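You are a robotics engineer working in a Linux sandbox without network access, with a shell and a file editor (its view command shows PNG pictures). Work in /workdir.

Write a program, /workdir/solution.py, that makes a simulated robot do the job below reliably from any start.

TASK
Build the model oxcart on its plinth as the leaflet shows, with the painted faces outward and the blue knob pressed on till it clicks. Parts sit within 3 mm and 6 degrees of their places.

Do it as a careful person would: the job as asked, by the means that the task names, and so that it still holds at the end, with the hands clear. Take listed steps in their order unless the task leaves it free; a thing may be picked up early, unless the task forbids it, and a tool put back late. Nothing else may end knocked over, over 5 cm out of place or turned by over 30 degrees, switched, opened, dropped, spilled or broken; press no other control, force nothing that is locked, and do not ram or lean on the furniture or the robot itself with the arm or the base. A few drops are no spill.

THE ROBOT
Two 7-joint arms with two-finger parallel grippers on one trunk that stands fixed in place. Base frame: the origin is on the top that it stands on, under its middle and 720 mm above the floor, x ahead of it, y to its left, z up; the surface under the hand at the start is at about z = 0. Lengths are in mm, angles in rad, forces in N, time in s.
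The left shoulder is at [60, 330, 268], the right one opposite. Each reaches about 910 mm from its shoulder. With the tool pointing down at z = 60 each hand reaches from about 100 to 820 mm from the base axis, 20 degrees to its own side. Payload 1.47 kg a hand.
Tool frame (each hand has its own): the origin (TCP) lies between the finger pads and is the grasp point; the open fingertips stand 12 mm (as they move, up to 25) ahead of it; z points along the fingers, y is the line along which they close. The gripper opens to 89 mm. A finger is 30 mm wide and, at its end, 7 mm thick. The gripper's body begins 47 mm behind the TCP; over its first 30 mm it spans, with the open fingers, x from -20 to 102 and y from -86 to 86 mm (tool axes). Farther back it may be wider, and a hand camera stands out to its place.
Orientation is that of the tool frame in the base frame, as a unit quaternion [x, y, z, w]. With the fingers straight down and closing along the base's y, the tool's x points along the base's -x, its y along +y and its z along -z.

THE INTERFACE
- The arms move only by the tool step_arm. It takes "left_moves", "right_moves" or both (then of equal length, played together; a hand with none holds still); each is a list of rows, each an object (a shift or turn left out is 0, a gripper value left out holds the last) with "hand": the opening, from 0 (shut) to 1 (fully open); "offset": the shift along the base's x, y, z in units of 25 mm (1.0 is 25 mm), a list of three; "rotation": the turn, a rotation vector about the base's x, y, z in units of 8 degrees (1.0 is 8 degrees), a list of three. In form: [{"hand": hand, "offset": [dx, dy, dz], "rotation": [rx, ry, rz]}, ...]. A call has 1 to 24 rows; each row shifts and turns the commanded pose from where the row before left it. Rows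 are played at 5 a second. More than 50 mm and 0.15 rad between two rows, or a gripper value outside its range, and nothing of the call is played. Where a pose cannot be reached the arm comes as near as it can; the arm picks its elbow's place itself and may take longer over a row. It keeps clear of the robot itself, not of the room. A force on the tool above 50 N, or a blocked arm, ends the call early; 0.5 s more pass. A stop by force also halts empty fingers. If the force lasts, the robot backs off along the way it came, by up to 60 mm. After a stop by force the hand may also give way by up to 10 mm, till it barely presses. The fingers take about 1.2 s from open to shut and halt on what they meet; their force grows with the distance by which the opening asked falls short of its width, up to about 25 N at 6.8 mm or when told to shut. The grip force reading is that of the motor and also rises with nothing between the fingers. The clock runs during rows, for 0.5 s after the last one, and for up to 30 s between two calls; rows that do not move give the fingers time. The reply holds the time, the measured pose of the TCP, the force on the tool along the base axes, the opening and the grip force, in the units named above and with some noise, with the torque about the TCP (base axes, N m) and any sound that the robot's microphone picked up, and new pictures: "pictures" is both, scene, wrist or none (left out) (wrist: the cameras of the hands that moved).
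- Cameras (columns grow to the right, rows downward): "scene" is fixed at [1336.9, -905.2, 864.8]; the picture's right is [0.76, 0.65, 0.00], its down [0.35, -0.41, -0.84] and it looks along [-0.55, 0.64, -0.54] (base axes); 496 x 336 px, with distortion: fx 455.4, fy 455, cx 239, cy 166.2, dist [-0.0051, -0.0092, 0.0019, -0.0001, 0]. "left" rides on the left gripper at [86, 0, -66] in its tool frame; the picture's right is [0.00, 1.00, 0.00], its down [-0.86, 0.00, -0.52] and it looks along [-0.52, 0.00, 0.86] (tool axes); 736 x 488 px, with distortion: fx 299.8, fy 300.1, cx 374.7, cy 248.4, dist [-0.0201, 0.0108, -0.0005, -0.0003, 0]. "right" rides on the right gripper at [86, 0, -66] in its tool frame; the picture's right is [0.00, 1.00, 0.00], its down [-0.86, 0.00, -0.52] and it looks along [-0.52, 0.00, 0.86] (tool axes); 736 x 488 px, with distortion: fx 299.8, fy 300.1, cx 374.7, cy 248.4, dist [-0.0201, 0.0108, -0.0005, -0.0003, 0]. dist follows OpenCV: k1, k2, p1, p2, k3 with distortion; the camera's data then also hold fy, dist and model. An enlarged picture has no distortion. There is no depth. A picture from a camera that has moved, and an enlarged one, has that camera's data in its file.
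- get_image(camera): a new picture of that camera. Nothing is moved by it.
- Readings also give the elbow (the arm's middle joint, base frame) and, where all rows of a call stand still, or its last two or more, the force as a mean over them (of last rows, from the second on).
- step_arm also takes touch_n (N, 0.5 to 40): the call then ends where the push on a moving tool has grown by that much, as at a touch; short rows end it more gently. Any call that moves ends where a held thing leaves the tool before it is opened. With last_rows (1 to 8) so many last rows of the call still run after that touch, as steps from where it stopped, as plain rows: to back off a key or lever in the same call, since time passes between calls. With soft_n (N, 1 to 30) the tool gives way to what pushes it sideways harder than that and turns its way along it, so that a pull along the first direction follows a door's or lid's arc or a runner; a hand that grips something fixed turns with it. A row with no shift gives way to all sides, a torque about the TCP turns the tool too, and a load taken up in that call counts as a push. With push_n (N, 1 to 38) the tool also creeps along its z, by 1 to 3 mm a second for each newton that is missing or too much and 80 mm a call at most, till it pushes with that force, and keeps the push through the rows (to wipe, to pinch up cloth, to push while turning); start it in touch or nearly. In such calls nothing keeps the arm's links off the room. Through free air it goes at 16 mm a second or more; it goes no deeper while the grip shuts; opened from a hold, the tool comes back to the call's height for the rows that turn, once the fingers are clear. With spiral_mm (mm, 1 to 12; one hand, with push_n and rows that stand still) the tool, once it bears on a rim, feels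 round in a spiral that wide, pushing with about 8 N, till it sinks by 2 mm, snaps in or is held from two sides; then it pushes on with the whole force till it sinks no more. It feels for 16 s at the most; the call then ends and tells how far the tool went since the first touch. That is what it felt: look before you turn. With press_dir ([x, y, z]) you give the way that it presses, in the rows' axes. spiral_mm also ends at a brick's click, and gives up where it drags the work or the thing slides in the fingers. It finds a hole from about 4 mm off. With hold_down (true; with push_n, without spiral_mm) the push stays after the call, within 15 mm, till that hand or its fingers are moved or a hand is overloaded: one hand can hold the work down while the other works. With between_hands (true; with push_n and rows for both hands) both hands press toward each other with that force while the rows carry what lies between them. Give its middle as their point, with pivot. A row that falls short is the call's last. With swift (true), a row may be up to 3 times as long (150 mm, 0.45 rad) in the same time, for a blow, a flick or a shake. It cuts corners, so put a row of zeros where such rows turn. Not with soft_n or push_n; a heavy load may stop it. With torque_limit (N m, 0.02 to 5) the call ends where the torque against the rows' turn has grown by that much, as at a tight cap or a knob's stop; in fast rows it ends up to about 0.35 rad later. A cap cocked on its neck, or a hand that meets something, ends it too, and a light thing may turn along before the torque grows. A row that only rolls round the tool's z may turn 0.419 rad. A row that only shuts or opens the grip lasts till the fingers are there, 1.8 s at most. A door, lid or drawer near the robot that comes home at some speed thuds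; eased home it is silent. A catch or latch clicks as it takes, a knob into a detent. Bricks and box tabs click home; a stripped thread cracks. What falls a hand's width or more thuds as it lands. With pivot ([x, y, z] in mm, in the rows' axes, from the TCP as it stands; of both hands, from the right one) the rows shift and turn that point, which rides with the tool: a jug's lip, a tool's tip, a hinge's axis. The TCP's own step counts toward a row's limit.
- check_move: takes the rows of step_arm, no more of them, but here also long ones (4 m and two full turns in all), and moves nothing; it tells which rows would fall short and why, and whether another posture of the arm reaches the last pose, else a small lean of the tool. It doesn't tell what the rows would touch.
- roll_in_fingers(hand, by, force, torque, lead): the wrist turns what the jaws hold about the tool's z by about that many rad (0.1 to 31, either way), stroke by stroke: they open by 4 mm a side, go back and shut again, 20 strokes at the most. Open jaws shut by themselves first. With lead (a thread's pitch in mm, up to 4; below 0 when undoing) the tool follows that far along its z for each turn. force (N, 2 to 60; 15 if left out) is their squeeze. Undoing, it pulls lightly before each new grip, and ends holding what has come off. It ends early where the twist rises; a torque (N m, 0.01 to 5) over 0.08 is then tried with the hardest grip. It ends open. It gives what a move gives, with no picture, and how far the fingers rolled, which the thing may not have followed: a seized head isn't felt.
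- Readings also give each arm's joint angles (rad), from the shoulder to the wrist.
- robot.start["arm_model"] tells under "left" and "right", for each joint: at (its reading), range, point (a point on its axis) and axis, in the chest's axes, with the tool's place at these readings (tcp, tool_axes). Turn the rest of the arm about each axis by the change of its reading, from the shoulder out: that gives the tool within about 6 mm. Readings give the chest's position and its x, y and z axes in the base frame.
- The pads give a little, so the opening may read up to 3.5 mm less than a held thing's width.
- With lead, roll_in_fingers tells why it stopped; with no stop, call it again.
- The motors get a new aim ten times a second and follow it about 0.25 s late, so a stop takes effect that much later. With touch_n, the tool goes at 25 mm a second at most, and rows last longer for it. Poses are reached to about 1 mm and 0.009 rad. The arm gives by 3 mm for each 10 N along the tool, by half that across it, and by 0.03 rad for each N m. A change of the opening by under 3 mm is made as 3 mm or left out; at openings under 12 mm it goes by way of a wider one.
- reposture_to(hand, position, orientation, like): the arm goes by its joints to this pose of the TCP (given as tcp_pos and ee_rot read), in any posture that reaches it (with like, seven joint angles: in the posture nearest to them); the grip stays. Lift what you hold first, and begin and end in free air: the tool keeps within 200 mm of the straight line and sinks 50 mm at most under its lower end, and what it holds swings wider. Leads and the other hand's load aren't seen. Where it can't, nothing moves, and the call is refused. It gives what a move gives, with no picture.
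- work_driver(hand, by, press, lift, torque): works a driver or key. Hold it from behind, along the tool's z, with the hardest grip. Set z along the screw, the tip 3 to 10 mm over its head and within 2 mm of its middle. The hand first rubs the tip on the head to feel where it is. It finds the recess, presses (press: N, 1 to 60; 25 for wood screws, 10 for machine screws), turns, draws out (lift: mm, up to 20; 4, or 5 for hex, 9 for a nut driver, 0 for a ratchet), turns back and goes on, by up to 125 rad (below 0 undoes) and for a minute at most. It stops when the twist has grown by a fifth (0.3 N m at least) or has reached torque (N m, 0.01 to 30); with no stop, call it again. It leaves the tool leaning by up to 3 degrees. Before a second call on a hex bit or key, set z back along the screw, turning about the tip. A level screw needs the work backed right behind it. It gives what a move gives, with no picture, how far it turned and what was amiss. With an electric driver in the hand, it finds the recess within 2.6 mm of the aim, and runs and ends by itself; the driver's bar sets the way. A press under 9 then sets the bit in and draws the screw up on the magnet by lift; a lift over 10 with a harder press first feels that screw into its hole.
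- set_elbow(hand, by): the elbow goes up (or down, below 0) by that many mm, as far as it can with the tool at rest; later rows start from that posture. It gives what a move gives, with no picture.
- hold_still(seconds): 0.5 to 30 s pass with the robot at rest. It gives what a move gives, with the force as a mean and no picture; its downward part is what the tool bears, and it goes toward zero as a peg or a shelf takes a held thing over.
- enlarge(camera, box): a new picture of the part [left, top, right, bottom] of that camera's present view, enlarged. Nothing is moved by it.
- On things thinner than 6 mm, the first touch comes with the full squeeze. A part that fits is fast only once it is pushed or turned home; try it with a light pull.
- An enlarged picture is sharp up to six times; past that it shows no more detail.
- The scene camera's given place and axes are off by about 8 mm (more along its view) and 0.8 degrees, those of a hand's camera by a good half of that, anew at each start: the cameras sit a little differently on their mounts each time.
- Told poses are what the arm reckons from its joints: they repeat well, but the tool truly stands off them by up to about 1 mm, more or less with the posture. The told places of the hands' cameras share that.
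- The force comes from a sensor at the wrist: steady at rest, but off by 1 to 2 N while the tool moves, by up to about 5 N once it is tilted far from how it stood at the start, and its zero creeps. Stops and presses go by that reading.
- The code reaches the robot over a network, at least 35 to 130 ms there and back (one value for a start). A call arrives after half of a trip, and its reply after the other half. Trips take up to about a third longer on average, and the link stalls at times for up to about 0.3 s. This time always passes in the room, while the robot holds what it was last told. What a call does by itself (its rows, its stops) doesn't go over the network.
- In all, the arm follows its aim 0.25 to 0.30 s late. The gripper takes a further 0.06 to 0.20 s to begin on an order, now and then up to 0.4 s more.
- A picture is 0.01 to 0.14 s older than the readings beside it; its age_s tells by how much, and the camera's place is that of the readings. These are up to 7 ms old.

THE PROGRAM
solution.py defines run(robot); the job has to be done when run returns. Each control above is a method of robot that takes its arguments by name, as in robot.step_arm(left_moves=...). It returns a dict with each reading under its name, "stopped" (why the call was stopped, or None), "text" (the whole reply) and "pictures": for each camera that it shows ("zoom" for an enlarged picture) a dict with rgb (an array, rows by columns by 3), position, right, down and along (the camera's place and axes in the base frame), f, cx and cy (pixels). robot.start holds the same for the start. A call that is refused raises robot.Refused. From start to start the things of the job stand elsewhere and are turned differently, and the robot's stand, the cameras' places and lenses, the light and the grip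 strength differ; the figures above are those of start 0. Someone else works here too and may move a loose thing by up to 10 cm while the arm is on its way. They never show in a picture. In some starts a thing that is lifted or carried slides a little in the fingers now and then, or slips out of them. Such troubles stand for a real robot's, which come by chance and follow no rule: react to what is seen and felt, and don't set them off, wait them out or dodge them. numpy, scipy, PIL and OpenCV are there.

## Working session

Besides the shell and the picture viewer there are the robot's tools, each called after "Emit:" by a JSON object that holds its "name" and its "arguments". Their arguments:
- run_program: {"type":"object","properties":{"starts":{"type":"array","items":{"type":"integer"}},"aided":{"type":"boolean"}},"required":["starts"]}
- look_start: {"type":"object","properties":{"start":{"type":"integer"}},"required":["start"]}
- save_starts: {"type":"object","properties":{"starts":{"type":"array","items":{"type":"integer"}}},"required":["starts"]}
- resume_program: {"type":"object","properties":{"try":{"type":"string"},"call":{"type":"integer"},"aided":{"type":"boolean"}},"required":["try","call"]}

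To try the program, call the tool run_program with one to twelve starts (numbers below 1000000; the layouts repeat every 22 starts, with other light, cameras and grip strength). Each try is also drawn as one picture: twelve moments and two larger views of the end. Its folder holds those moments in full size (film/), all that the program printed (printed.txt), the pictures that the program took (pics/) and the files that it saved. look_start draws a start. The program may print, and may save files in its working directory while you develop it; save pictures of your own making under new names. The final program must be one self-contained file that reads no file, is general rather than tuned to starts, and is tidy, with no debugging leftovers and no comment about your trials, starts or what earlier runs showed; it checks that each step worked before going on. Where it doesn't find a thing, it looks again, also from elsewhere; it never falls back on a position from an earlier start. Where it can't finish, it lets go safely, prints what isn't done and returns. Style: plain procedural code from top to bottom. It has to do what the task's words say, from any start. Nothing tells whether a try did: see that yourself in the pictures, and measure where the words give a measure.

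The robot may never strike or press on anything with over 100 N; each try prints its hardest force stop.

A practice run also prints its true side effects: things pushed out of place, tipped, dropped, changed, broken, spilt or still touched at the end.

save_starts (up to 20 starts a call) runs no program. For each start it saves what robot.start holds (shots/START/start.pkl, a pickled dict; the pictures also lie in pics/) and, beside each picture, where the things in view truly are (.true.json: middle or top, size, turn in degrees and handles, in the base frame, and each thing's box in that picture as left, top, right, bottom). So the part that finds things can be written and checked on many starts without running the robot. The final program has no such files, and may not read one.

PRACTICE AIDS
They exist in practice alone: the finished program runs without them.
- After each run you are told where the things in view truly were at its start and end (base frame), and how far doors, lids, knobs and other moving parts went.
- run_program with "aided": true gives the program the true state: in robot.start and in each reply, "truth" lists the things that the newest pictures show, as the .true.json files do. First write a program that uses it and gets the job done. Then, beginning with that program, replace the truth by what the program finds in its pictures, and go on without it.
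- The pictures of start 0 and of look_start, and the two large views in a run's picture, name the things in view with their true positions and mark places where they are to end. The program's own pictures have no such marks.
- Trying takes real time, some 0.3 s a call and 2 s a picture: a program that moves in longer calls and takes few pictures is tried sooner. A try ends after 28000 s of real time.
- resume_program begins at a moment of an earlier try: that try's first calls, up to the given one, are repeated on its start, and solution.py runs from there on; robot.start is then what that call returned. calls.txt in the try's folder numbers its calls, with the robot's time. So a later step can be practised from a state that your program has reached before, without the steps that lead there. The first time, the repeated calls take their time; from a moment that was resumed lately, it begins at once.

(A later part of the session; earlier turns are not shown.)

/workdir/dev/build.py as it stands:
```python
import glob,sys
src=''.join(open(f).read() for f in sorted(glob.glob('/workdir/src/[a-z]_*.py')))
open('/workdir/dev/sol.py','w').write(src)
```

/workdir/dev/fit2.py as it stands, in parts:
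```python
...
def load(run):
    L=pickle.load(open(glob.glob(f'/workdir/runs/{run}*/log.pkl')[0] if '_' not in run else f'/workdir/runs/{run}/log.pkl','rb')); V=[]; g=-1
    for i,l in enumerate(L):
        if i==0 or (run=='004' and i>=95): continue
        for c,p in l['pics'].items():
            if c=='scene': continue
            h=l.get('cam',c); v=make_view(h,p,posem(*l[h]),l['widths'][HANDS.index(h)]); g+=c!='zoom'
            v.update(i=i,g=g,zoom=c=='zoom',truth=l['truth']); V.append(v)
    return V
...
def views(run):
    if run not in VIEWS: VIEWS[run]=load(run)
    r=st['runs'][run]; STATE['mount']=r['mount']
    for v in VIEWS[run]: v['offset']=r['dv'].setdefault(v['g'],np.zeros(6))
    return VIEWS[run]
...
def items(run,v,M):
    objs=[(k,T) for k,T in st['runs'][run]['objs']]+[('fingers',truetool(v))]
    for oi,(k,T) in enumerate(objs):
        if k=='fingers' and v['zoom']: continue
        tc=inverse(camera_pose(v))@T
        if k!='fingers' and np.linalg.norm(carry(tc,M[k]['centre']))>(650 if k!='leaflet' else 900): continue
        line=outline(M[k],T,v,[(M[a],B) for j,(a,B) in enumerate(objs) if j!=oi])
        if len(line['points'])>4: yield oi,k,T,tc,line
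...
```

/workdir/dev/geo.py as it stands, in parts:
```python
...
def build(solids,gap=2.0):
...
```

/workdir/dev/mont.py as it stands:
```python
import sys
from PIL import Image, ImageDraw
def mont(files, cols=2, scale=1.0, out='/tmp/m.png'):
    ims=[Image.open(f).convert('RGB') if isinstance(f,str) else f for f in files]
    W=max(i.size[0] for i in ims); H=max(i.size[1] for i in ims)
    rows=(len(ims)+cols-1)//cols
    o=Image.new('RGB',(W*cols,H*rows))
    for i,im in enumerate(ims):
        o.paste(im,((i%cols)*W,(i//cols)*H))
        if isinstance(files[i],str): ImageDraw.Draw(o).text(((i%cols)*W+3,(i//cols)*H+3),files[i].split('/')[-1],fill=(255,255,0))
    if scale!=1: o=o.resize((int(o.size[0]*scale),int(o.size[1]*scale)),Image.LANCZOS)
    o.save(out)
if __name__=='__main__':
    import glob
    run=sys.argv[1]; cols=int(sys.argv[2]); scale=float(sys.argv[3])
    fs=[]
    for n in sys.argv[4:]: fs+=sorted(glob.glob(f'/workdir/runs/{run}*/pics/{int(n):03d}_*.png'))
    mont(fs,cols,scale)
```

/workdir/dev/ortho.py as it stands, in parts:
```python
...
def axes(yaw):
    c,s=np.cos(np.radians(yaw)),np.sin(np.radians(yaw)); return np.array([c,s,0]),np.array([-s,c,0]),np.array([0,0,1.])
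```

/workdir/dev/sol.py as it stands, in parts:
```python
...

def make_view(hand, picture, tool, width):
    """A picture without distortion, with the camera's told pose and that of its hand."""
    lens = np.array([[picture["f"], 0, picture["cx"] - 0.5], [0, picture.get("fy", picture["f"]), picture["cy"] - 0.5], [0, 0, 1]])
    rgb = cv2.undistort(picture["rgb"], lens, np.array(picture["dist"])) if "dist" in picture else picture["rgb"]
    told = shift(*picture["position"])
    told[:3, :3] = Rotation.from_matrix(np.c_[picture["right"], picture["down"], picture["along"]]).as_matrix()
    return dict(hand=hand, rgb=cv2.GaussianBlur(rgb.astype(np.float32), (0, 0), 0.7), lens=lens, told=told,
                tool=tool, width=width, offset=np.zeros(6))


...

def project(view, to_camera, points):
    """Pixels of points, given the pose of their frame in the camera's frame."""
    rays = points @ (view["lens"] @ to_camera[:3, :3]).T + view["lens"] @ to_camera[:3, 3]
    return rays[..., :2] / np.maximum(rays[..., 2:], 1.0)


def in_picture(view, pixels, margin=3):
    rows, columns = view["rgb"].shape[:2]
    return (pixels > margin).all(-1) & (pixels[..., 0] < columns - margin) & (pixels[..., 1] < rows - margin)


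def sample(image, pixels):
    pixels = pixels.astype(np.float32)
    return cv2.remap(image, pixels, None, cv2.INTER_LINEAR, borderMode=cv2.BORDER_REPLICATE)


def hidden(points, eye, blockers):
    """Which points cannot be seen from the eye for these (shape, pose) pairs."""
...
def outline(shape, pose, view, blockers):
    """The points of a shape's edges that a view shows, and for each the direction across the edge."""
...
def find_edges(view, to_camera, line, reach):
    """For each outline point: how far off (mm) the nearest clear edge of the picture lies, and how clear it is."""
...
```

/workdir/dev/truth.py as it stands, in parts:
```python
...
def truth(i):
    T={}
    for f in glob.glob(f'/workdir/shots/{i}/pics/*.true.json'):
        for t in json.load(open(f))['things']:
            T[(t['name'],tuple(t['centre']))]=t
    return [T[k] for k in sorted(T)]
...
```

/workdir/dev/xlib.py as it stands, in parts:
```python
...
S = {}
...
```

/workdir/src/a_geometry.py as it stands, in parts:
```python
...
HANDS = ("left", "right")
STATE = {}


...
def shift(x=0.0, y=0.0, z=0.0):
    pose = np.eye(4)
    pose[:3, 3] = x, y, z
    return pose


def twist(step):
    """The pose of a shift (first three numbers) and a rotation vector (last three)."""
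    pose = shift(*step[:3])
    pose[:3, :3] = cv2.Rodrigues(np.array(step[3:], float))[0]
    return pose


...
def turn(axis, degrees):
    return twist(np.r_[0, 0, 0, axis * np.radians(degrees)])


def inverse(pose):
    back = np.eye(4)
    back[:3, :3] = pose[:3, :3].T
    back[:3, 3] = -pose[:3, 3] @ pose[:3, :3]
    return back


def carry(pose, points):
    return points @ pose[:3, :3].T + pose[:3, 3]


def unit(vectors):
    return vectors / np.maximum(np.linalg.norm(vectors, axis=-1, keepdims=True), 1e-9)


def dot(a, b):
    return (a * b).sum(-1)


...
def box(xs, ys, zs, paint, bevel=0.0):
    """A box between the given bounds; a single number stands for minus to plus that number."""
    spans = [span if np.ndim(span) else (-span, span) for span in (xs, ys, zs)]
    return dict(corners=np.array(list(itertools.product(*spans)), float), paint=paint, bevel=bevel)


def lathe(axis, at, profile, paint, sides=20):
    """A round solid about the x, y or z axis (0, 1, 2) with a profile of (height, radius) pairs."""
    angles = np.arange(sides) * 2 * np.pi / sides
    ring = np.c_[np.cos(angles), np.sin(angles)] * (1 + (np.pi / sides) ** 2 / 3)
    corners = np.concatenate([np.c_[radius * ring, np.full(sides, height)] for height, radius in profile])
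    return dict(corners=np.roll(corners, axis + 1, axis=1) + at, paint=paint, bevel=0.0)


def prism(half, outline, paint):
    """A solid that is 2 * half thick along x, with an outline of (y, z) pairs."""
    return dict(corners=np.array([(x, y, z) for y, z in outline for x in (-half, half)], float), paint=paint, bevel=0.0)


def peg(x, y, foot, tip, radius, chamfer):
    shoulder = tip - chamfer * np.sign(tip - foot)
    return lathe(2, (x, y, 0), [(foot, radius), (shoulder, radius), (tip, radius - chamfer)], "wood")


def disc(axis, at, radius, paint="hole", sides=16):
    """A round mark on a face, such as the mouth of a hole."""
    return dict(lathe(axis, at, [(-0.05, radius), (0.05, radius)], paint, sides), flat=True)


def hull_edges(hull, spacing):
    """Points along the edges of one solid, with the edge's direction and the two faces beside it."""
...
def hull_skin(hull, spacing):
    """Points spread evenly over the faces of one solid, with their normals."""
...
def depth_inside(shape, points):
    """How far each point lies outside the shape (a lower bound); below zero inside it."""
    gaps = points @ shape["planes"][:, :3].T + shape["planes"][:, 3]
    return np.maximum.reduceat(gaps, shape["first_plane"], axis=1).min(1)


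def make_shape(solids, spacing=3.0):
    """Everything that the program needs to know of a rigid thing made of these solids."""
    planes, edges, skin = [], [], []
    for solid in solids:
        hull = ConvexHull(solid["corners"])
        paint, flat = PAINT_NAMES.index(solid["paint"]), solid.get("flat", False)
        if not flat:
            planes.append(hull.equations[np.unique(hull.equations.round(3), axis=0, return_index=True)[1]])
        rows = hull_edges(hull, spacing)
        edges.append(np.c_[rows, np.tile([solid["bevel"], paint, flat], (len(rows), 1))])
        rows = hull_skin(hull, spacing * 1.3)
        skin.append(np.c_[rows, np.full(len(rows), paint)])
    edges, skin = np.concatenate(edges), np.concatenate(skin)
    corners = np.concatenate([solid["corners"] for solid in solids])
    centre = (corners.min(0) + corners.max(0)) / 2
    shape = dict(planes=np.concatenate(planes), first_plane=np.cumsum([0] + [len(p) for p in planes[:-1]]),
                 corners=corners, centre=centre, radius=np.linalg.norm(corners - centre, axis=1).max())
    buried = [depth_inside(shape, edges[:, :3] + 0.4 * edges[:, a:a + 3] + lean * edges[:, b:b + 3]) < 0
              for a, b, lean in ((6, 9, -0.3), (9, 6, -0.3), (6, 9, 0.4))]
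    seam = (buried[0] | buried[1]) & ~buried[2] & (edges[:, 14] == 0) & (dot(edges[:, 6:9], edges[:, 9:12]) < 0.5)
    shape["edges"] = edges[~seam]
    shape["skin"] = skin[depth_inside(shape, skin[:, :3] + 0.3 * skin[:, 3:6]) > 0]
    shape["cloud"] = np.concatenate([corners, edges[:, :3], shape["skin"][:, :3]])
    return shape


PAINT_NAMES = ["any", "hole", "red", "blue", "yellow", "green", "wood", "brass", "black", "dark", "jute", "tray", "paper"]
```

```bash
cd /workdir/src && python - <<'EOF'
s=open('a_geometry.py').read()
s=s.replace('''

PAINT_NAMES = ["any", "hole", "red", "blue", "yellow", "green", "wood", "brass", "black", "dark", "jute", "tray", "paper"]
''','')
s=s.replace('''STATE = {}
''','''PAINTS = ["unseen", "mark", "red", "blue", "yellow", "green", "wood", "brass", "black", "dark", "jute", "tray", "paper"]
STATE = {}
''').replace('paint="hole"','paint="mark"')
a=s.index('def make_shape')
s=s[:a]+'''def make_shape(solids, spacing=2.5):
    """All that the program needs to know of a rigid thing made of these solids."""
    planes, edges, skin = [], [], np.zeros((0, 7))
    for solid in solids:
        hull = ConvexHull(solid["corners"])
        paint, flat = PAINTS.index(solid["paint"]), solid.get("flat", False)
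        rows = hull_edges(hull, spacing)
        edges.append(np.c_[rows, np.tile([solid["bevel"], paint, flat], (len(rows), 1))])
        if flat:
            skin[(skin[:, :3] @ hull.equations[:, :3].T + hull.equations[:, 3]).max(1) < 0.3, 6] = paint
        else:
            planes.append(hull.equations[np.unique(hull.equations.round(3), axis=0, return_index=True)[1]])
            rows = hull_skin(hull, spacing * 1.3)
            skin = np.r_[skin, np.c_[rows, np.full(len(rows), paint)]]
    edges = np.concatenate(edges)
    corners = np.concatenate([solid["corners"] for solid in solids])
    centre = (corners.min(0) + corners.max(0)) / 2
    shape = dict(planes=np.concatenate(planes), first_plane=np.cumsum([0] + [len(p) for p in planes[:-1]]),
                 solids=solids, corners=corners, centre=centre, radius=np.linalg.norm(corners - centre, axis=1).max())
    buried = [depth_inside(shape, edges[:, :3] + 0.4 * edges[:, a:a + 3] + lean * edges[:, b:b + 3]) < 0
              for a, b, lean in ((6, 9, -0.3), (9, 6, -0.3), (6, 9, 0.4))]
    seam = (buried[0] | buried[1]) & ~buried[2] & (edges[:, 14] == 0) & (dot(edges[:, 6:9], edges[:, 9:12]) < 0.5)
    shape["edges"] = edges[~seam]
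    shape["skin"] = np.random.default_rng(0).permutation(skin[depth_inside(shape, skin[:, :3] + 0.3 * skin[:, 3:6]) > 0])
    cloud = np.concatenate([corners, edges[:, :3], shape["skin"][:, :3]])
    shape["cloud"] = cloud[np.unique((cloud / spacing).round(), axis=0, return_index=True)[1]]
    return shape
'''
open('a_geometry.py','w').write(s)
EOF
cat > b_shapes.py <<'EOF'


# ---------------------------------------------------------------- the kit

SIGNS = (1, -1)
QUARTERS = list(itertools.product(SIGNS, SIGNS))
YOKE_HALF = [[(8.9, 0), (23.8, 0), (27.9, 7.7), (8.9, 7.6)], [(16.7, 7.6), (27.9, 7.7), (40, 11.8), (40, 24.4), (16.7, 21.6)],
             [(40, 11.8), (52, 7.8), (57.8, 20.5), (40, 24.4)], [(52, 7.8), (56.2, 0), (65.6, 0), (67.7, 25.1), (57.8, 20.5)]]
SOLIDS = dict(
    plinth=[box(130, 100, (0, 14.5), "dark", 2.2), box((-60.7, -39.3), 25.6, (14.5, 61), "dark", 1.7),
            box((74.4, 89.8), 11.9, (14.5, 66.4), "dark", 1.7)] + [peg(-50, s * 16, 61, 73, 4, 1.6) for s in SIGNS],
    chassis=[box(11, 54, 11, "red"), box((11, 188), 8, (-4.5, 10.6), "red", 1.6), peg(176.1, 0, 10.6, 36.1, 4, 1.6)]
    + [solid for s in SIGNS for solid in (lathe(1, (0, 0, 0), [(s * 54, 8), (s * 97.1, 8), (s * 99.1, 6)], "wood"),
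                                          peg(0, s * 30, 11, 20.6, 4, 1.55), disc(2, (0, s * 16, 11), 4.1),
                                          disc(2, (0, s * 87, 7.8), 2.5))],
    wheel=[lathe(1, (0, 0, 0), [(-5.7, 55), (5.7, 55)], "black", 48), disc(1, (0, -5.7, 0), 53.6, "red", 48),
           disc(1, (0, 5.7, 0), 53.6, "unseen", 48), lathe(1, (0, 0, 0), [(-11.5, 14), (-5.7, 14)], "red"),
           lathe(1, (0, 0, 0), [(5.7, 14), (12.5, 14)], "yellow"), disc(1, (0, 12.5, 0), 8.3), disc(1, (0, -11.5, 0), 8.3)],
    pin=[lathe(2, (0, 0, 0), [(0, 2.33), (19.6, 2.33)], "brass", 16),
         lathe(2, (0, 0, 0), [(19.6, 5.45), (21.3, 6.4), (37.5, 6.4), (40.5, 4)], "brass")],
    floor=[box(75.1, 52.1, (0, 10), "wood")] + [disc(2, (a * 62, b * 44.5, 10), 3.6) for a, b in QUARTERS]
    + [disc(2, (0, s * 30, 10), 4) for s in SIGNS],
    side=[box(52, 3.8, (0, 51.3), "red", 1.3)]
    + [solid for s in SIGNS for solid in (box((s * 52, s * 71.7), 5, (0, 57.2), "blue", 1.3),
                                          box((s * 52, s * 58.55), (-10.2, -5), (0, 57), "blue", 1.3),
                                          box((s * 65.5, s * 71.7), (-10.2, -5), (0, 57), "blue", 1.3),
                                          peg(s * 62, 0, 57.2, 69.4, 3.6, 1.4), peg(s * 62, 0, 0, -9.5, 3.5, 1.4))],
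    gate=[box(38.7, 3.2, (0, 56.8), "red", 1.75)],
    sack=[lathe(2, (0, 0, 0), [(0, 18.9), (6.4, 24), (43.3, 24), (48.6, 21.1), (60.3, 9.4)], "jute", 24),
          lathe(2, (0, 0, 0), [(60.3, 10), (62.8, 10)], "green"), lathe(2, (0, 0, 0), [(62.8, 9), (74, 14.7)], "jute")],
    bar=[box(8, 53.9, (0, 11.5), "yellow")] + [disc(2, (0, s * 44.5, 11.5), 3.85) for s in SIGNS],
    yoke=[box(7.7, 16.7, (7.6, 21.6), "green"), disc(2, (0, 0, 21.6), 4.3)]
    + [prism(7.7, [(s * y, z) for y, z in piece], "green") for s in SIGNS for piece in YOKE_HALF],
    knob=[lathe(2, (0, 0, 0), [(0, 9.1), (15.1, 9.1), (20.6, 4)], "blue")],
    body_tray=[box((-86.7, 223.1), (-54, 226), (0, 7.9), "tray", 0.8), box((-86.7, -79.8), (-54, 226), (7.9, 29.5), "tray", 0.8)]
    + [box((s * 45.7 - 4, s * 45.7 + 4), 45.2, (7.9, 16), "wood", 1) for s in SIGNS]
    + [lathe(2, (3.3 + a * 62, 130.75 + b * 25, 0), [(7.9, 9.4), (20, 9.4)], "wood") for a, b in QUARTERS]
    + [box((a * 50 - 6.7, a * 50 + 43.5), (203.8 + b * 3.5, 203.8 + b * 9.6), (7.9, 19.7), "wood", 1) for a, b in QUARTERS],
    wheel_tray=[box((-47.2, 262.9), 140, (0, 7.8), "tray", 1), box((-47.2, -40.2), 140, (7.8, 29.5), "tray", 1),
                box((140, 148.1), 20, (7.8, 21.6), "wood", 1)]
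    + [box((76.7, 147.9), (a * 85 + b * 6.5, a * 85 + b * 12.2), (7.8, 23.5), "wood", 1) for a, b in QUARTERS]
    + [lathe(2, (228.1, s * 85, 0), [(7.8, 8.4), (31.8, 8.4)], "wood") for s in SIGNS],
    leaflet=[box((-8, 0), 210, (0, 295), "paper")],
    fingers=[solid for s in SIGNS for solid in (
        box(14.9, (s * 44.5, s * 46.8), (-25.9, 11), "black"), box(15.2, (s * 46.8, s * 52.2), (-28.4, 12.6), "black"),
        box(7.5, (s * 52.2, s * 58.35), (-28.4, -0.3), "black"),
        prism(18, [(s * y, z) for y, z in ((46.5, -33), (50.5, -27), (59.5, -26), (78, -47), (70, -58), (44.5, -49))], "unseen"))])


@functools.lru_cache(None)
def shape_of(kind):
    return make_shape(SOLIDS[kind], 5.0 if kind in ("plinth", "body_tray", "wheel_tray", "leaflet") else 2.5)


def tip_ahead(width):
    """How far the fingertips stand ahead of the TCP at this opening."""
    return np.sqrt(55 ** 2 - (width / 2 - 9) ** 2) - 30


@functools.lru_cache(None)
def hand_shape(width):
    """The gripper with its camera, in the tool frame, at an opening in whole mm."""
    half, tip = width / 2, tip_ahead(width)
    swing = np.arcsin((half - 9) / 55) + 0.5
    knuckle = (35 + 55 * np.sin(swing), -91 + 55 * np.cos(swing))
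    solids = [box(23, 53, (-85, -46), "unseen"), box(38, 52, (-150, -85), "unseen"), box((-57, -22), 20, (-120, -77), "unseen"),
              lathe(2, (0, 0, 0), [(-250, 40), (-150, 40)], "unseen", 8)]
    for profile in ([(84, -68), (102, -55), (114, -80), (86, -100)], [(86, -95), (114, -85), (60, -150), (38, -150), (38, -120)]):
        solids.append(dict(corners=np.array([(x, s * 22.0, z) for x, z in profile for s in SIGNS]), paint="unseen", bevel=0.0))
    for s in SIGNS:
        link = [(half + 2, tip - 45), (half + 14, tip - 39), (half + 32, tip - 57), (half + 26, tip - 68), (14, -80)]
        solids += [box(15.4, (s * half, s * (half + 7.8)), (tip - 45, tip), "unseen"),
                   box(9, (s * (half + 7), s * (half + 14)), (tip - 45, tip - 7), "unseen"),
                   prism(17, [(s * y, z) for y, z in link], "unseen"),
                   prism(9, [(s * y, z) for y, z in ((half + 26, tip - 56), knuckle, (40, -97), (30, -88))], "unseen")]
    return make_shape(solids, 7.0)
EOF
python - <<'EOF'
s=open('c_vision.py').read()
a=s.index('def make_view'); b=s.index('def project')
s=s[:a]+'''def make_view(hand, picture, stances):
    """A picture without distortion, with how both hands stood when it was taken."""
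    lens = np.array([[picture["f"], 0, picture["cx"] - 0.5], [0, picture.get("fy", picture["f"]), picture["cy"] - 0.5], [0, 0, 1]])
    rgb = picture["rgb"]
    if "dist" in picture:
        maps = cv2.initUndistortRectifyMap(lens, np.array(picture["dist"]), None, lens, rgb.shape[1::-1], cv2.CV_32FC1)
        rgb = cv2.remap(rgb, *maps, cv2.INTER_LINEAR, borderMode=cv2.BORDER_REPLICATE)
    camera = shift(*picture["position"])
    camera[:3, :3] = Rotation.from_matrix(np.c_[picture["right"], picture["down"], picture["along"]]).as_matrix()
    return dict(hand=hand, rgb=cv2.GaussianBlur(rgb.astype(np.float32), (0, 0), 0.7), lens=lens, stances=dict(stances),
                on_tool=inverse(stances[hand]["told"]) @ camera)


def tool_pose(stance):
    """Where a tool truly stands: the told pose with the small error that the pictures reveal."""
    return stance["told"] @ twist(stance["step"])


def camera_pose(view):
    return tool_pose(view["stances"][view["hand"]]) @ view["on_tool"] @ twist(STATE["mounts"][view["hand"]]["step"])


'''+s[b:]
open('c_vision.py','w').write(s)
EOF
cat > d_fit.py <<'EOF'


# ---------------------------------------------------------------- fitting things to pictures

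def slack(shifts, degrees):
    """How far a pose may plausibly be off: mm along and degrees about the three axes."""
    return np.r_[np.broadcast_to(shifts, 3), np.radians(np.broadcast_to(degrees, 3))]


FREE, RESTING = slack(20, 20), slack((20, 20, 0.5), (0.4, 0.4, 20))
STANCE_SLACK, MOUNT_SLACK = slack(0.45, 0.08), slack(6, 0.8)
SPIN_AXIS = dict(wheel=Y, pin=Z, sack=Z, knob=Z)


def seat(thing, parent, pose, play):
    """Ties a thing to its parent: None for the table, a hand's name, or another thing."""
    thing.update(parent=parent, seat=pose, step=np.zeros(6), slack=play)
    return thing


def step_frame(thing, stances=None):
    """The frame in which a thing's step from its seat counts: its parent's axes at its own origin."""
    parent = thing["parent"]
    if parent is None:
        frame = np.eye(4)
    elif isinstance(parent, str):
        frame = tool_pose((stances or STATE["stances"])[parent])
    else:
        frame = pose_of(parent, stances)
    return frame @ shift(*thing["seat"][:3, 3])


def pose_of(thing, stances=None):
    return step_frame(thing, stances) @ twist(thing["step"]) @ shift(*-thing["seat"][:3, 3]) @ thing["seat"]


def centre_of(thing):
    return carry(pose_of(thing), shape_of(thing["kind"])["centre"])


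def blockers_in(view, but=None):
    """The shapes and poses of all that may hide something in this view."""
    stances = view["stances"]
    return ([(hand_shape(round(stance["width"])), tool_pose(stance)) for stance in stances.values()]
            + [(shape_of(thing["kind"]), pose_of(thing, stances)) for thing in STATE["things"] if thing is not but])


def seen_outline(thing, view):
    """The outline of a thing in a view, or None where it is too far off or too little of it shows."""
    pose, shape = pose_of(thing, view["stances"]), shape_of(thing["kind"])
    centre = carry(inverse(camera_pose(view)) @ pose, shape["centre"])
    if np.linalg.norm(centre) > 560 + shape["radius"] or np.linalg.norm(centre[:2]) > 1.5 * centre[2] + 1.8 * shape["radius"]:
        return None
    line = outline(shape, pose, view, [] if thing["kind"] == "fingers" else blockers_in(view, thing))
    return line if len(line["points"]) > 4 else None


def movers_of(thing, view):
    """Every unknown that moves a thing in a view: (unknown, frame of its step, sign)."""
    stances = view["stances"]
    own = stances[view["hand"]]
    movers = [(STATE["mounts"][view["hand"]], camera_pose(view), -1), (own, tool_pose(own), -1)]
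    while isinstance(thing, dict):
        movers.append((thing, shift(*pose_of(thing, stances)[:3, 3] - step_frame(thing, stances)[:3, 3]) @ step_frame(thing, stances), 1))
        thing = thing["parent"]
    return movers + ([(stances[thing], tool_pose(stances[thing]), 1)] if thing else [])


def adjust(views, things, unknowns, reaches):
    """Moves the unknowns (things, stances, camera mounts) till the things' outlines lie on the pictures' edges.

    Each reach is how far (mm) one round looks for edges. Returns each unknown's remaining uncertainty.
    """
    columns = {id(unknown): slice(6 * i, 6 * i + 6) for i, unknown in enumerate(unknowns)}
    stiffness = np.concatenate([unknown["slack"] for unknown in unknowns]) ** -2
    for reach in reaches:
        matrix, pull = np.diag(stiffness), -stiffness * np.concatenate([unknown["step"] for unknown in unknowns])
        for view, thing in itertools.product(views, things):
            line = seen_outline(thing, view)
            if line is None:
                continue
            pose = pose_of(thing, view["stances"])
            gaps, clarity = find_edges(view, inverse(camera_pose(view)) @ pose, line, reach)
            weights = clarity * np.where(line["rim"], 1, 0.5) / ((1.5 * line["pixel"]) ** 2 + 0.25 ** 2)
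            weights /= (1 + (gaps / np.maximum(reach / 4, 0.6 * line["pixel"])) ** 2) ** 1.5
            points, across = carry(pose, line["points"]), line["across"] @ pose[:3, :3].T
            slopes = []
            for unknown, frame, sign in movers_of(thing, view):
                if id(unknown) in columns:
                    rates = np.c_[across @ frame[:3, :3], np.cross(points - frame[:3, 3], across) @ frame[:3, :3]]
                    slopes.append((columns[id(unknown)], sign * rates))
            for rows, first in slopes:
                pull[rows] += first.T @ (weights * gaps)
                for others, second in slopes:
                    matrix[rows, others] += first.T @ (weights[:, None] * second)
        for unknown in unknowns:
            if unknown.get("kind") in SPIN_AXIS:
                spin = np.r_[0, 0, 0, unknown["seat"][:3, :3] @ SPIN_AXIS[unknown["kind"]]]
                matrix[columns[id(unknown)], columns[id(unknown)]] += 1e8 * np.outer(spin, spin)
        change = np.linalg.solve(matrix, pull)
        for unknown in unknowns:
            unknown["step"] = unknown["step"] + change[columns[id(unknown)]]
    return np.sqrt(np.diag(np.linalg.inv(matrix))).reshape(-1, 6)


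def stances_in(views):
    return list({id(stance): stance for view in views for stance in view["stances"].values()}.values())


def calibrate_on_fingers(views):
    """Finds how a camera sits on its hand from where the open fingers stand in all of its pictures."""
    view = dict(views[0], rgb=np.sort([np.minimum(view["rgb"], 120) for view in views], axis=0)[-3:].mean(0))
    fingers, mount = seat(dict(kind="fingers"), view["hand"], np.eye(4), FREE), STATE["mounts"][view["hand"]]
    line = seen_outline(fingers, view)
    points, across = line["points"][line["rim"]], line["across"][line["rim"]]
    light = np.log(view["rgb"].max(2) + 10)

    def contrast(offset):
        to_camera = inverse(view["on_tool"] @ shift(*offset))
        inner, outer = (sample(light, project(view, to_camera, points[None] + k * across)) for k in (-1.5, 1.5))
        return np.minimum(outer - inner, 0.6).mean()

    offsets = list(itertools.product(np.arange(-15, 16, 1.5), np.arange(-15, 16, 1.5), np.arange(-12, 13, 3.0)))
    mount["step"] = np.r_[max(offsets, key=contrast), 0, 0, 0]
    adjust([view], [fingers], [mount], (2.5, 2, 1.5, 1, 1))
    return view, fingers
EOF
cd ../dev && cat > dv.py <<'EOF'
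"""dev helpers on top of the built solution"""
import os,sys,glob,pickle,time
os.system('python /workdir/dev/build.py')
from sol import *
from PIL import Image
from mont import mont
np.set_printoptions(precision=2, suppress=True, linewidth=180)
def posem(p,R): T=shift(*p); T[:3,:3]=R; return T
def load_survey(run):
    L=pickle.load(open(f'/workdir/runs/{run}/log.pkl','rb')); V=[]; truth={}
    STATE.update(things=[],mounts={h:dict(step=np.zeros(6),slack=MOUNT_SLACK) for h in HANDS})
    for i,l in enumerate(L):
        for t in l['truth'] or []: truth[t['name'],tuple(t['centre'])]=t
        if i==0: continue
        st={h:dict(told=posem(*l[h]),width=w,step=np.zeros(6),slack=STANCE_SLACK) for h,w in zip(HANDS,l['widths'])}
        for c,p in l['pics'].items(): V.append(make_view(c,p,st))
    STATE['stances']=st
    return V,list(truth.values())
def draw(v,things,label=''):
    im=np.clip(v['rgb'],0,255).astype(np.uint8)
    for t in things:
        line=seen_outline(t,v)
        if line is None: continue
        for p in project(v,inverse(camera_pose(v))@pose_of(t,v['stances']),line['points']): cv2.circle(im,tuple((p*16).round().astype(int)),10,(0,255,255),-1,cv2.LINE_AA,4)
    cv2.putText(im,str(label),(3,15),0,0.5,(255,255,0)); return Image.fromarray(im)
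RUNS=[f'006_start{i}' for i in (0,1,2,3,4,7,9,13,14,19)]
EOF
cat > t7.py <<'EOF'
from dv import *
ims=[]
for run in RUNS:
    V,T=load_survey(run)
    for h in HANDS:
        t=time.time(); v,f=calibrate_on_fingers([v for v in V if v['hand']==h]); print(run,h,STATE['mounts'][h]['step']*[1,1,1,1e3,1e3,1e3],round(time.time()-t,2))
        ims.append(draw(v,[f],run).crop((0,260,736,488)))
mont(ims,4,0.65)
EOF
python t7.py
```

```text
006_start0 left [-2.3  -4.57  1.66  2.58 -6.01  0.06] 0.31
006_start0 right [  2.21  -3.93   2.66   3.07 -11.45  -4.28] 0.26
006_start1 left [ 3.32 -0.62 -0.01  2.49  2.59 -3.82] 0.25
006_start1 right [ 1.49  2.04 -2.6   0.15 -3.46 -0.65] 0.25
006_start2 left [ 0.64 -0.72 -3.33  2.23  1.04  7.85] 0.25
006_start2 right [ 2.87  0.09  5.81  2.33  0.9  -1.95] 0.26
006_start3 left [-1.76 -1.13  1.76  5.23  3.15 -3.84] 0.25
006_start3 right [-4.07  3.11  3.1   3.95  2.71  9.9 ] 0.25
006_start4 left [-0.07  1.49 -0.64  2.35  0.9  -4.98] 0.25
006_start4 right [ 5.34  3.76  0.04  0.12  7.59 -6.21] 0.25
006_start7 left [-2.12  3.39 -3.32  1.53 -7.86 -6.88] 0.25
006_start7 right [-2.75  2.58 -8.94 -4.53  1.09 -1.86] 0.25
006_start9 left [-2.17  0.54 -0.46  3.13 -4.27 11.12] 0.25
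006_start9 right [ 5.52  5.58 10.79  0.91  4.71  6.53] 0.25
006_start13 left [-1.79  1.92  3.31  5.12 -1.18  3.98] 0.26
006_start13 right [  2.64  -2.5    5.45   2.13   2.38 -11.35] 0.24
006_start14 left [-0.39 -2.82  7.7   6.42  3.13  2.05] 0.25
006_start14 right [ 1.79 -2.21 -0.39  2.01 -4.65  3.18] 0.25
006_start19 left [-1.56 -1.16 13.29  5.57 -0.1  11.21] 0.25
006_start19 right [-4.08 -1.8   9.38  4.94  0.88  4.95] 0.25
```

View /tmp/m.png

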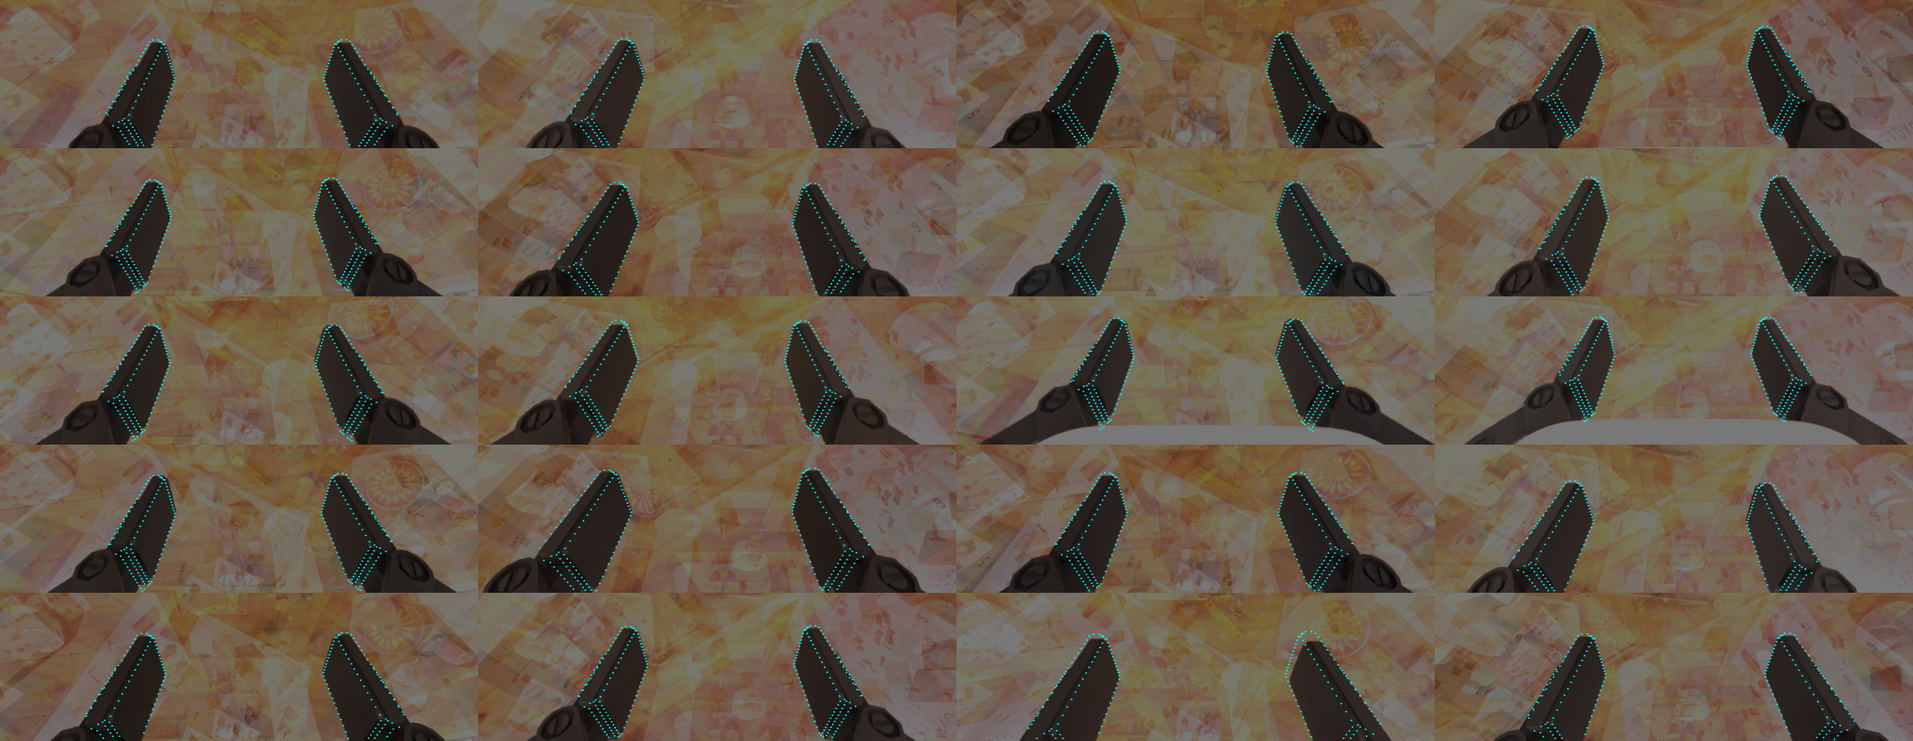

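```bash
cd /workdir/dev && sed -i 's/np.arange(-15, 16, 1.5), np.arange(-15, 16, 1.5), np.arange(-12, 13, 3.0)/np.arange(-15, 16, 1.5), np.arange(-15, 16, 1.5), np.arange(-27, 28, 3.0)/; s/slack(6, 0.8)/slack((4, 4, 8), 0.5)/' ../src/d_fit.py && cat >> dv.py <<'EOF'
KIND={'dark plinth':('plinth',-90),'red chassis':('chassis',-90),'painted wheel':('wheel',0),'brass linchpin':('pin',0),'cart floor':('floor',-90),'painted cart side':('side',-90),'painted end gate':('gate',0),'little coffee sack':('sack',0),'yellow tie bar':('bar',-90),'green yoke':('yoke',-90),'blue knob':('knob',0)}
def truth_things(T):
    out=[]
    for t in T:
        k,dy=KIND[t['name']] if t['name'] in KIND else ('knob',0)
        if t['tilt']>3 and k!='wheel': continue
        P=turn(Z,t['yaw']+dy); P=shift(*t['centre'])@P@shift(*-shape_of(k)['centre'])
        out.append(seat(dict(kind=k),None,P,slack((2,2,1),(1,1,1.5))))
    return out
EOF
cat > t8.py <<'EOF'
from dv import *
ims=[];S={}
for run in RUNS:
    V,T=load_survey(run)
    for h in HANDS: calibrate_on_fingers([v for v in V if v['hand']==h])
    th=truth_things(T); 
    fl=[t for t in th if t['kind']=='floor'][0]; ch=[t for t in th if t['kind']=='chassis'][0]
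    th+=[seat(dict(kind='body_tray'),None,fl['seat']@shift(-.35,-.7,-16),RESTING),seat(dict(kind='wheel_tray'),None,ch['seat']@shift(0,0,-27),RESTING)]
    STATE['things']=th; t0=time.time()
    adjust(V,th,th+stances_in(V)+list(STATE['mounts'].values()),(6,4,3,2))
    print(run,[STATE['mounts'][h]['step']*[1,1,1,1e3,1e3,1e3] for h in HANDS],round(time.time()-t0,1))
    for v in V:
        for t in th:
            sh=shape_of(t['kind']); P=pose_of(t); sk=sh['skin'][:300]; C=camera_pose(v); pts=carry(P,sk[:,:3])
            ok=(dot(unit(C[:3,3]-pts),sk[:,3:6]@P[:3,:3].T)>0.35); px=project(v,inverse(C),pts); ok&=in_picture(v,px)&(np.linalg.norm(pts-C[:3,3],axis=1)<520)
            if ok.sum()<2: continue
            ok[ok]=~hidden(pts[ok],C[:3,3],blockers_in(v))
            if ok.sum(): 
                for c,p in zip(sample(v['rgb'],px[ok][None])[0],sk[ok,6]): S.setdefault((run,v['hand'],PAINTS[int(p)]+('_floor' if t['kind']=='floor' else '')),[]).append(c)
        g=np.array([(x,y,0.) for x in range(300,700,12) for y in range(-500,500,12)]); px=project(v,inverse(C),g); ok=in_picture(v,px)&(np.linalg.norm(g-C[:3,3],axis=1)<520); ok[ok]=~hidden(g[ok],C[:3,3],blockers_in(v))
        S.setdefault((run,v['hand'],'table'),[]).extend(sample(v['rgb'],px[ok][None])[0])
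    ims.append(draw(V[0],th,run)); ims.append(draw(V[8],th,run))
pickle.dump({k:np.array(v) for k,v in S.items()},open('/tmp/col.pkl','wb'))
mont(ims[2:14],3,0.85)
EOF
python t8.py
```

```text
006_start0 [array([-2.87, -4.73,  0.32, -1.46, -5.42, -3.69]), array([  1.68,  -3.75,   1.47,   4.38,  -7.74, -12.15])] 2.1Traceback (most recent call last):
  File "/workdir/dev/t8.py", line 21, in <module>
    S.setdefault((run,v['hand'],'table'),[]).extend(sample(v['rgb'],px[ok][None])[0])
                                                    ~~~~~~^^^^^^^^^^^^^^^^^^^^^^^
  File "/workdir/dev/sol.py", line 268, in sample
    return cv2.remap(image, pixels, None, cv2.INTER_LINEAR, borderMode=cv2.BORDER_REPLICATE)
           ~~~~~~~~~^^^^^^^^^^^^^^^^^^^^^^^^^^^^^^^^^^^^^^^^^^^^^^^^^^^^^^^^^^^^^^^^^^^^^^^^
cv2.error: OpenCV(4.12.0) /io/opencv/modules/imgproc/src/imgwarp.cpp:1703: error: (-215:Assertion failed) !_map1.empty() in function 'remap'
```

View /tmp/m.png

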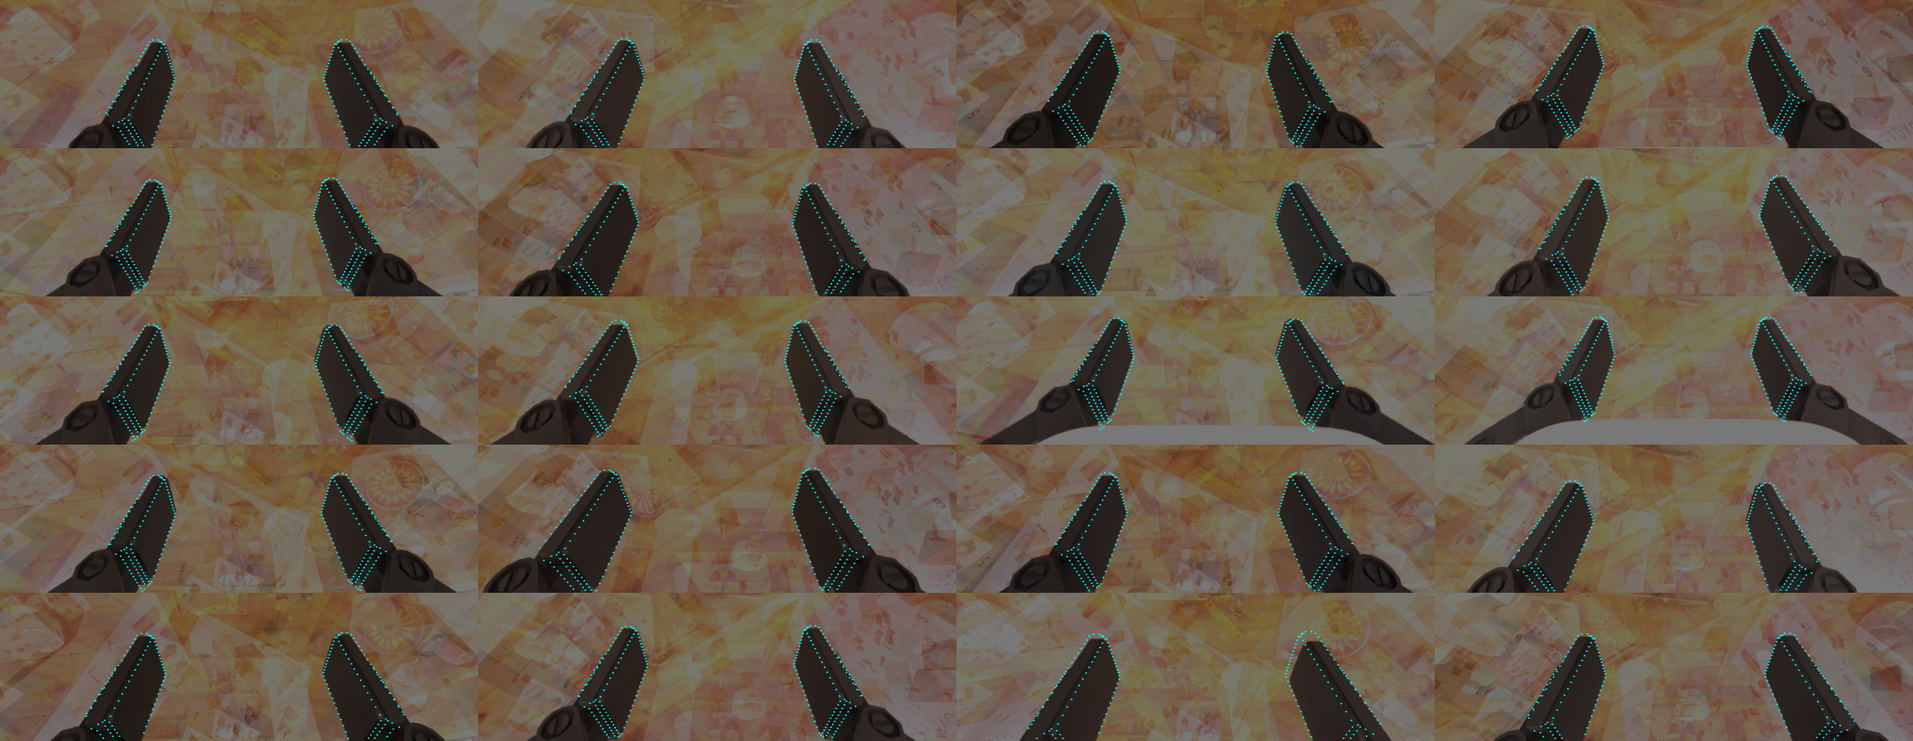

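```bash
cd /workdir/dev && sed -i "s/^        S.setdefault((run,v\['hand'\],'table')/        if ok.sum(): S.setdefault((run,v['hand'],'table')/" t8.py && python t8.py && python - <<'EOF'
import pickle,numpy as np,cv2
S=pickle.load(open('/tmp/col.pkl','rb'))
names=sorted({k[2] for k in S})
keys=sorted({k[:2] for k in S})
np.set_printoptions(precision=2,suppress=True,linewidth=200)
for n in ('tray','table'):
    print(n); print(np.array([np.median(S[k+(n,)],0) for k in keys]).round().astype(int).T)
im=np.zeros((len(keys)*24,len(names)*120,3),np.uint8)
for i,k in enumerate(keys):
    for j,n in enumerate(names):
        c=S.get(k+(n,))
        if c is None: continue
        c=c[np.argsort(c.sum(1))]; idx=np.linspace(0,len(c)-1,115*22).astype(int)
        im[i*24:i*24+22,j*120:j*120+115]=c[idx].reshape(115,22,3).transpose(1,0,2)
print(names); cv2.imwrite('/tmp/c.png',im[...,::-1])
EOF
```

```text
006_start0 [array([-2.87, -4.73,  0.32, -1.46, -5.42, -3.69]), array([  1.68,  -3.75,   1.47,   4.38,  -7.74, -12.15])] 2.1
006_start1 [array([0., 0., 0., 0., 0., 0.]), array([0., 0., 0., 0., 0., 0.])] 1.2
006_start2 [array([-0.1 ,  0.05, -0.58,  0.23,  0.28,  1.58]), array([ 3.46, -0.24,  4.39,  2.89,  3.03,  1.68])] 1.7
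006_start3 [array([-1.11, -0.93,  0.62,  3.67,  3.47,  0.53]), array([-3.42,  2.66,  2.88, -4.01,  4.82, 10.13])] 1.9
006_start4 [array([ 0.85, -0.19, -0.28, -1.43, -1.59, -0.84]), array([ 5.84,  3.07, -0.71,  0.8 ,  5.82,  3.82])] 1.5
006_start7 [array([-2.32, -1.99, -0.12, -4.79,  3.63,  2.97]), array([0., 0., 0., 0., 0., 0.])] 1.2
006_start9 [array([ 0.73, -0.66,  0.46, -1.39, -2.84, -0.8 ]), array([ 5.85,  5.26,  8.64, -1.16, -0.72,  6.92])] 1.5
006_start13 [array([-2.2 ,  2.24,  2.61,  3.88,  3.66,  2.04]), array([ 2.48, -3.16,  3.79, -3.65,  4.59, -3.67])] 1.9
006_start14 [array([-0.77, -2.63,  6.29,  6.86,  7.66,  5.1 ]), array([ 0.07, -0.79, -0.81, -0.35,  0.76,  0.62])] 1.6
006_start19 [array([-1.76, -2.81, 15.27,  3.51, -8.82, -7.82]), array([-3.14, -2.99,  8.46,  0.79, -4.27,  7.36])] 1.9
tray
[[124 138 111 121 118 126 119 118 136 123 127 126 146 115 139 137 150 125 122]
 [ 96 107  90  97  90  94  94  94 105  99 100 110 114  87 104 109 119  98  94]
 [ 72  81  64  72  67  71  70  69  78  77  74  87  87  61  76  84  92  76  71]]
table
[[137 161 113 139 124 147 126 142 142 138 140 135 161 116 158 140 165 126 134]
 [ 84  99  72  87  75  89  79  88  85  87  86  94 101  68  94  92 107  81  83]
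 [ 46  56  37  48  41  51  42  50  47  51  47  55  57  35  49  55  64  47  47]]
['black', 'blue', 'brass', 'dark', 'green', 'jute', 'mark', 'mark_floor', 'red', 'table', 'tray', 'unseen', 'wood', 'wood_floor', 'yellow']
```

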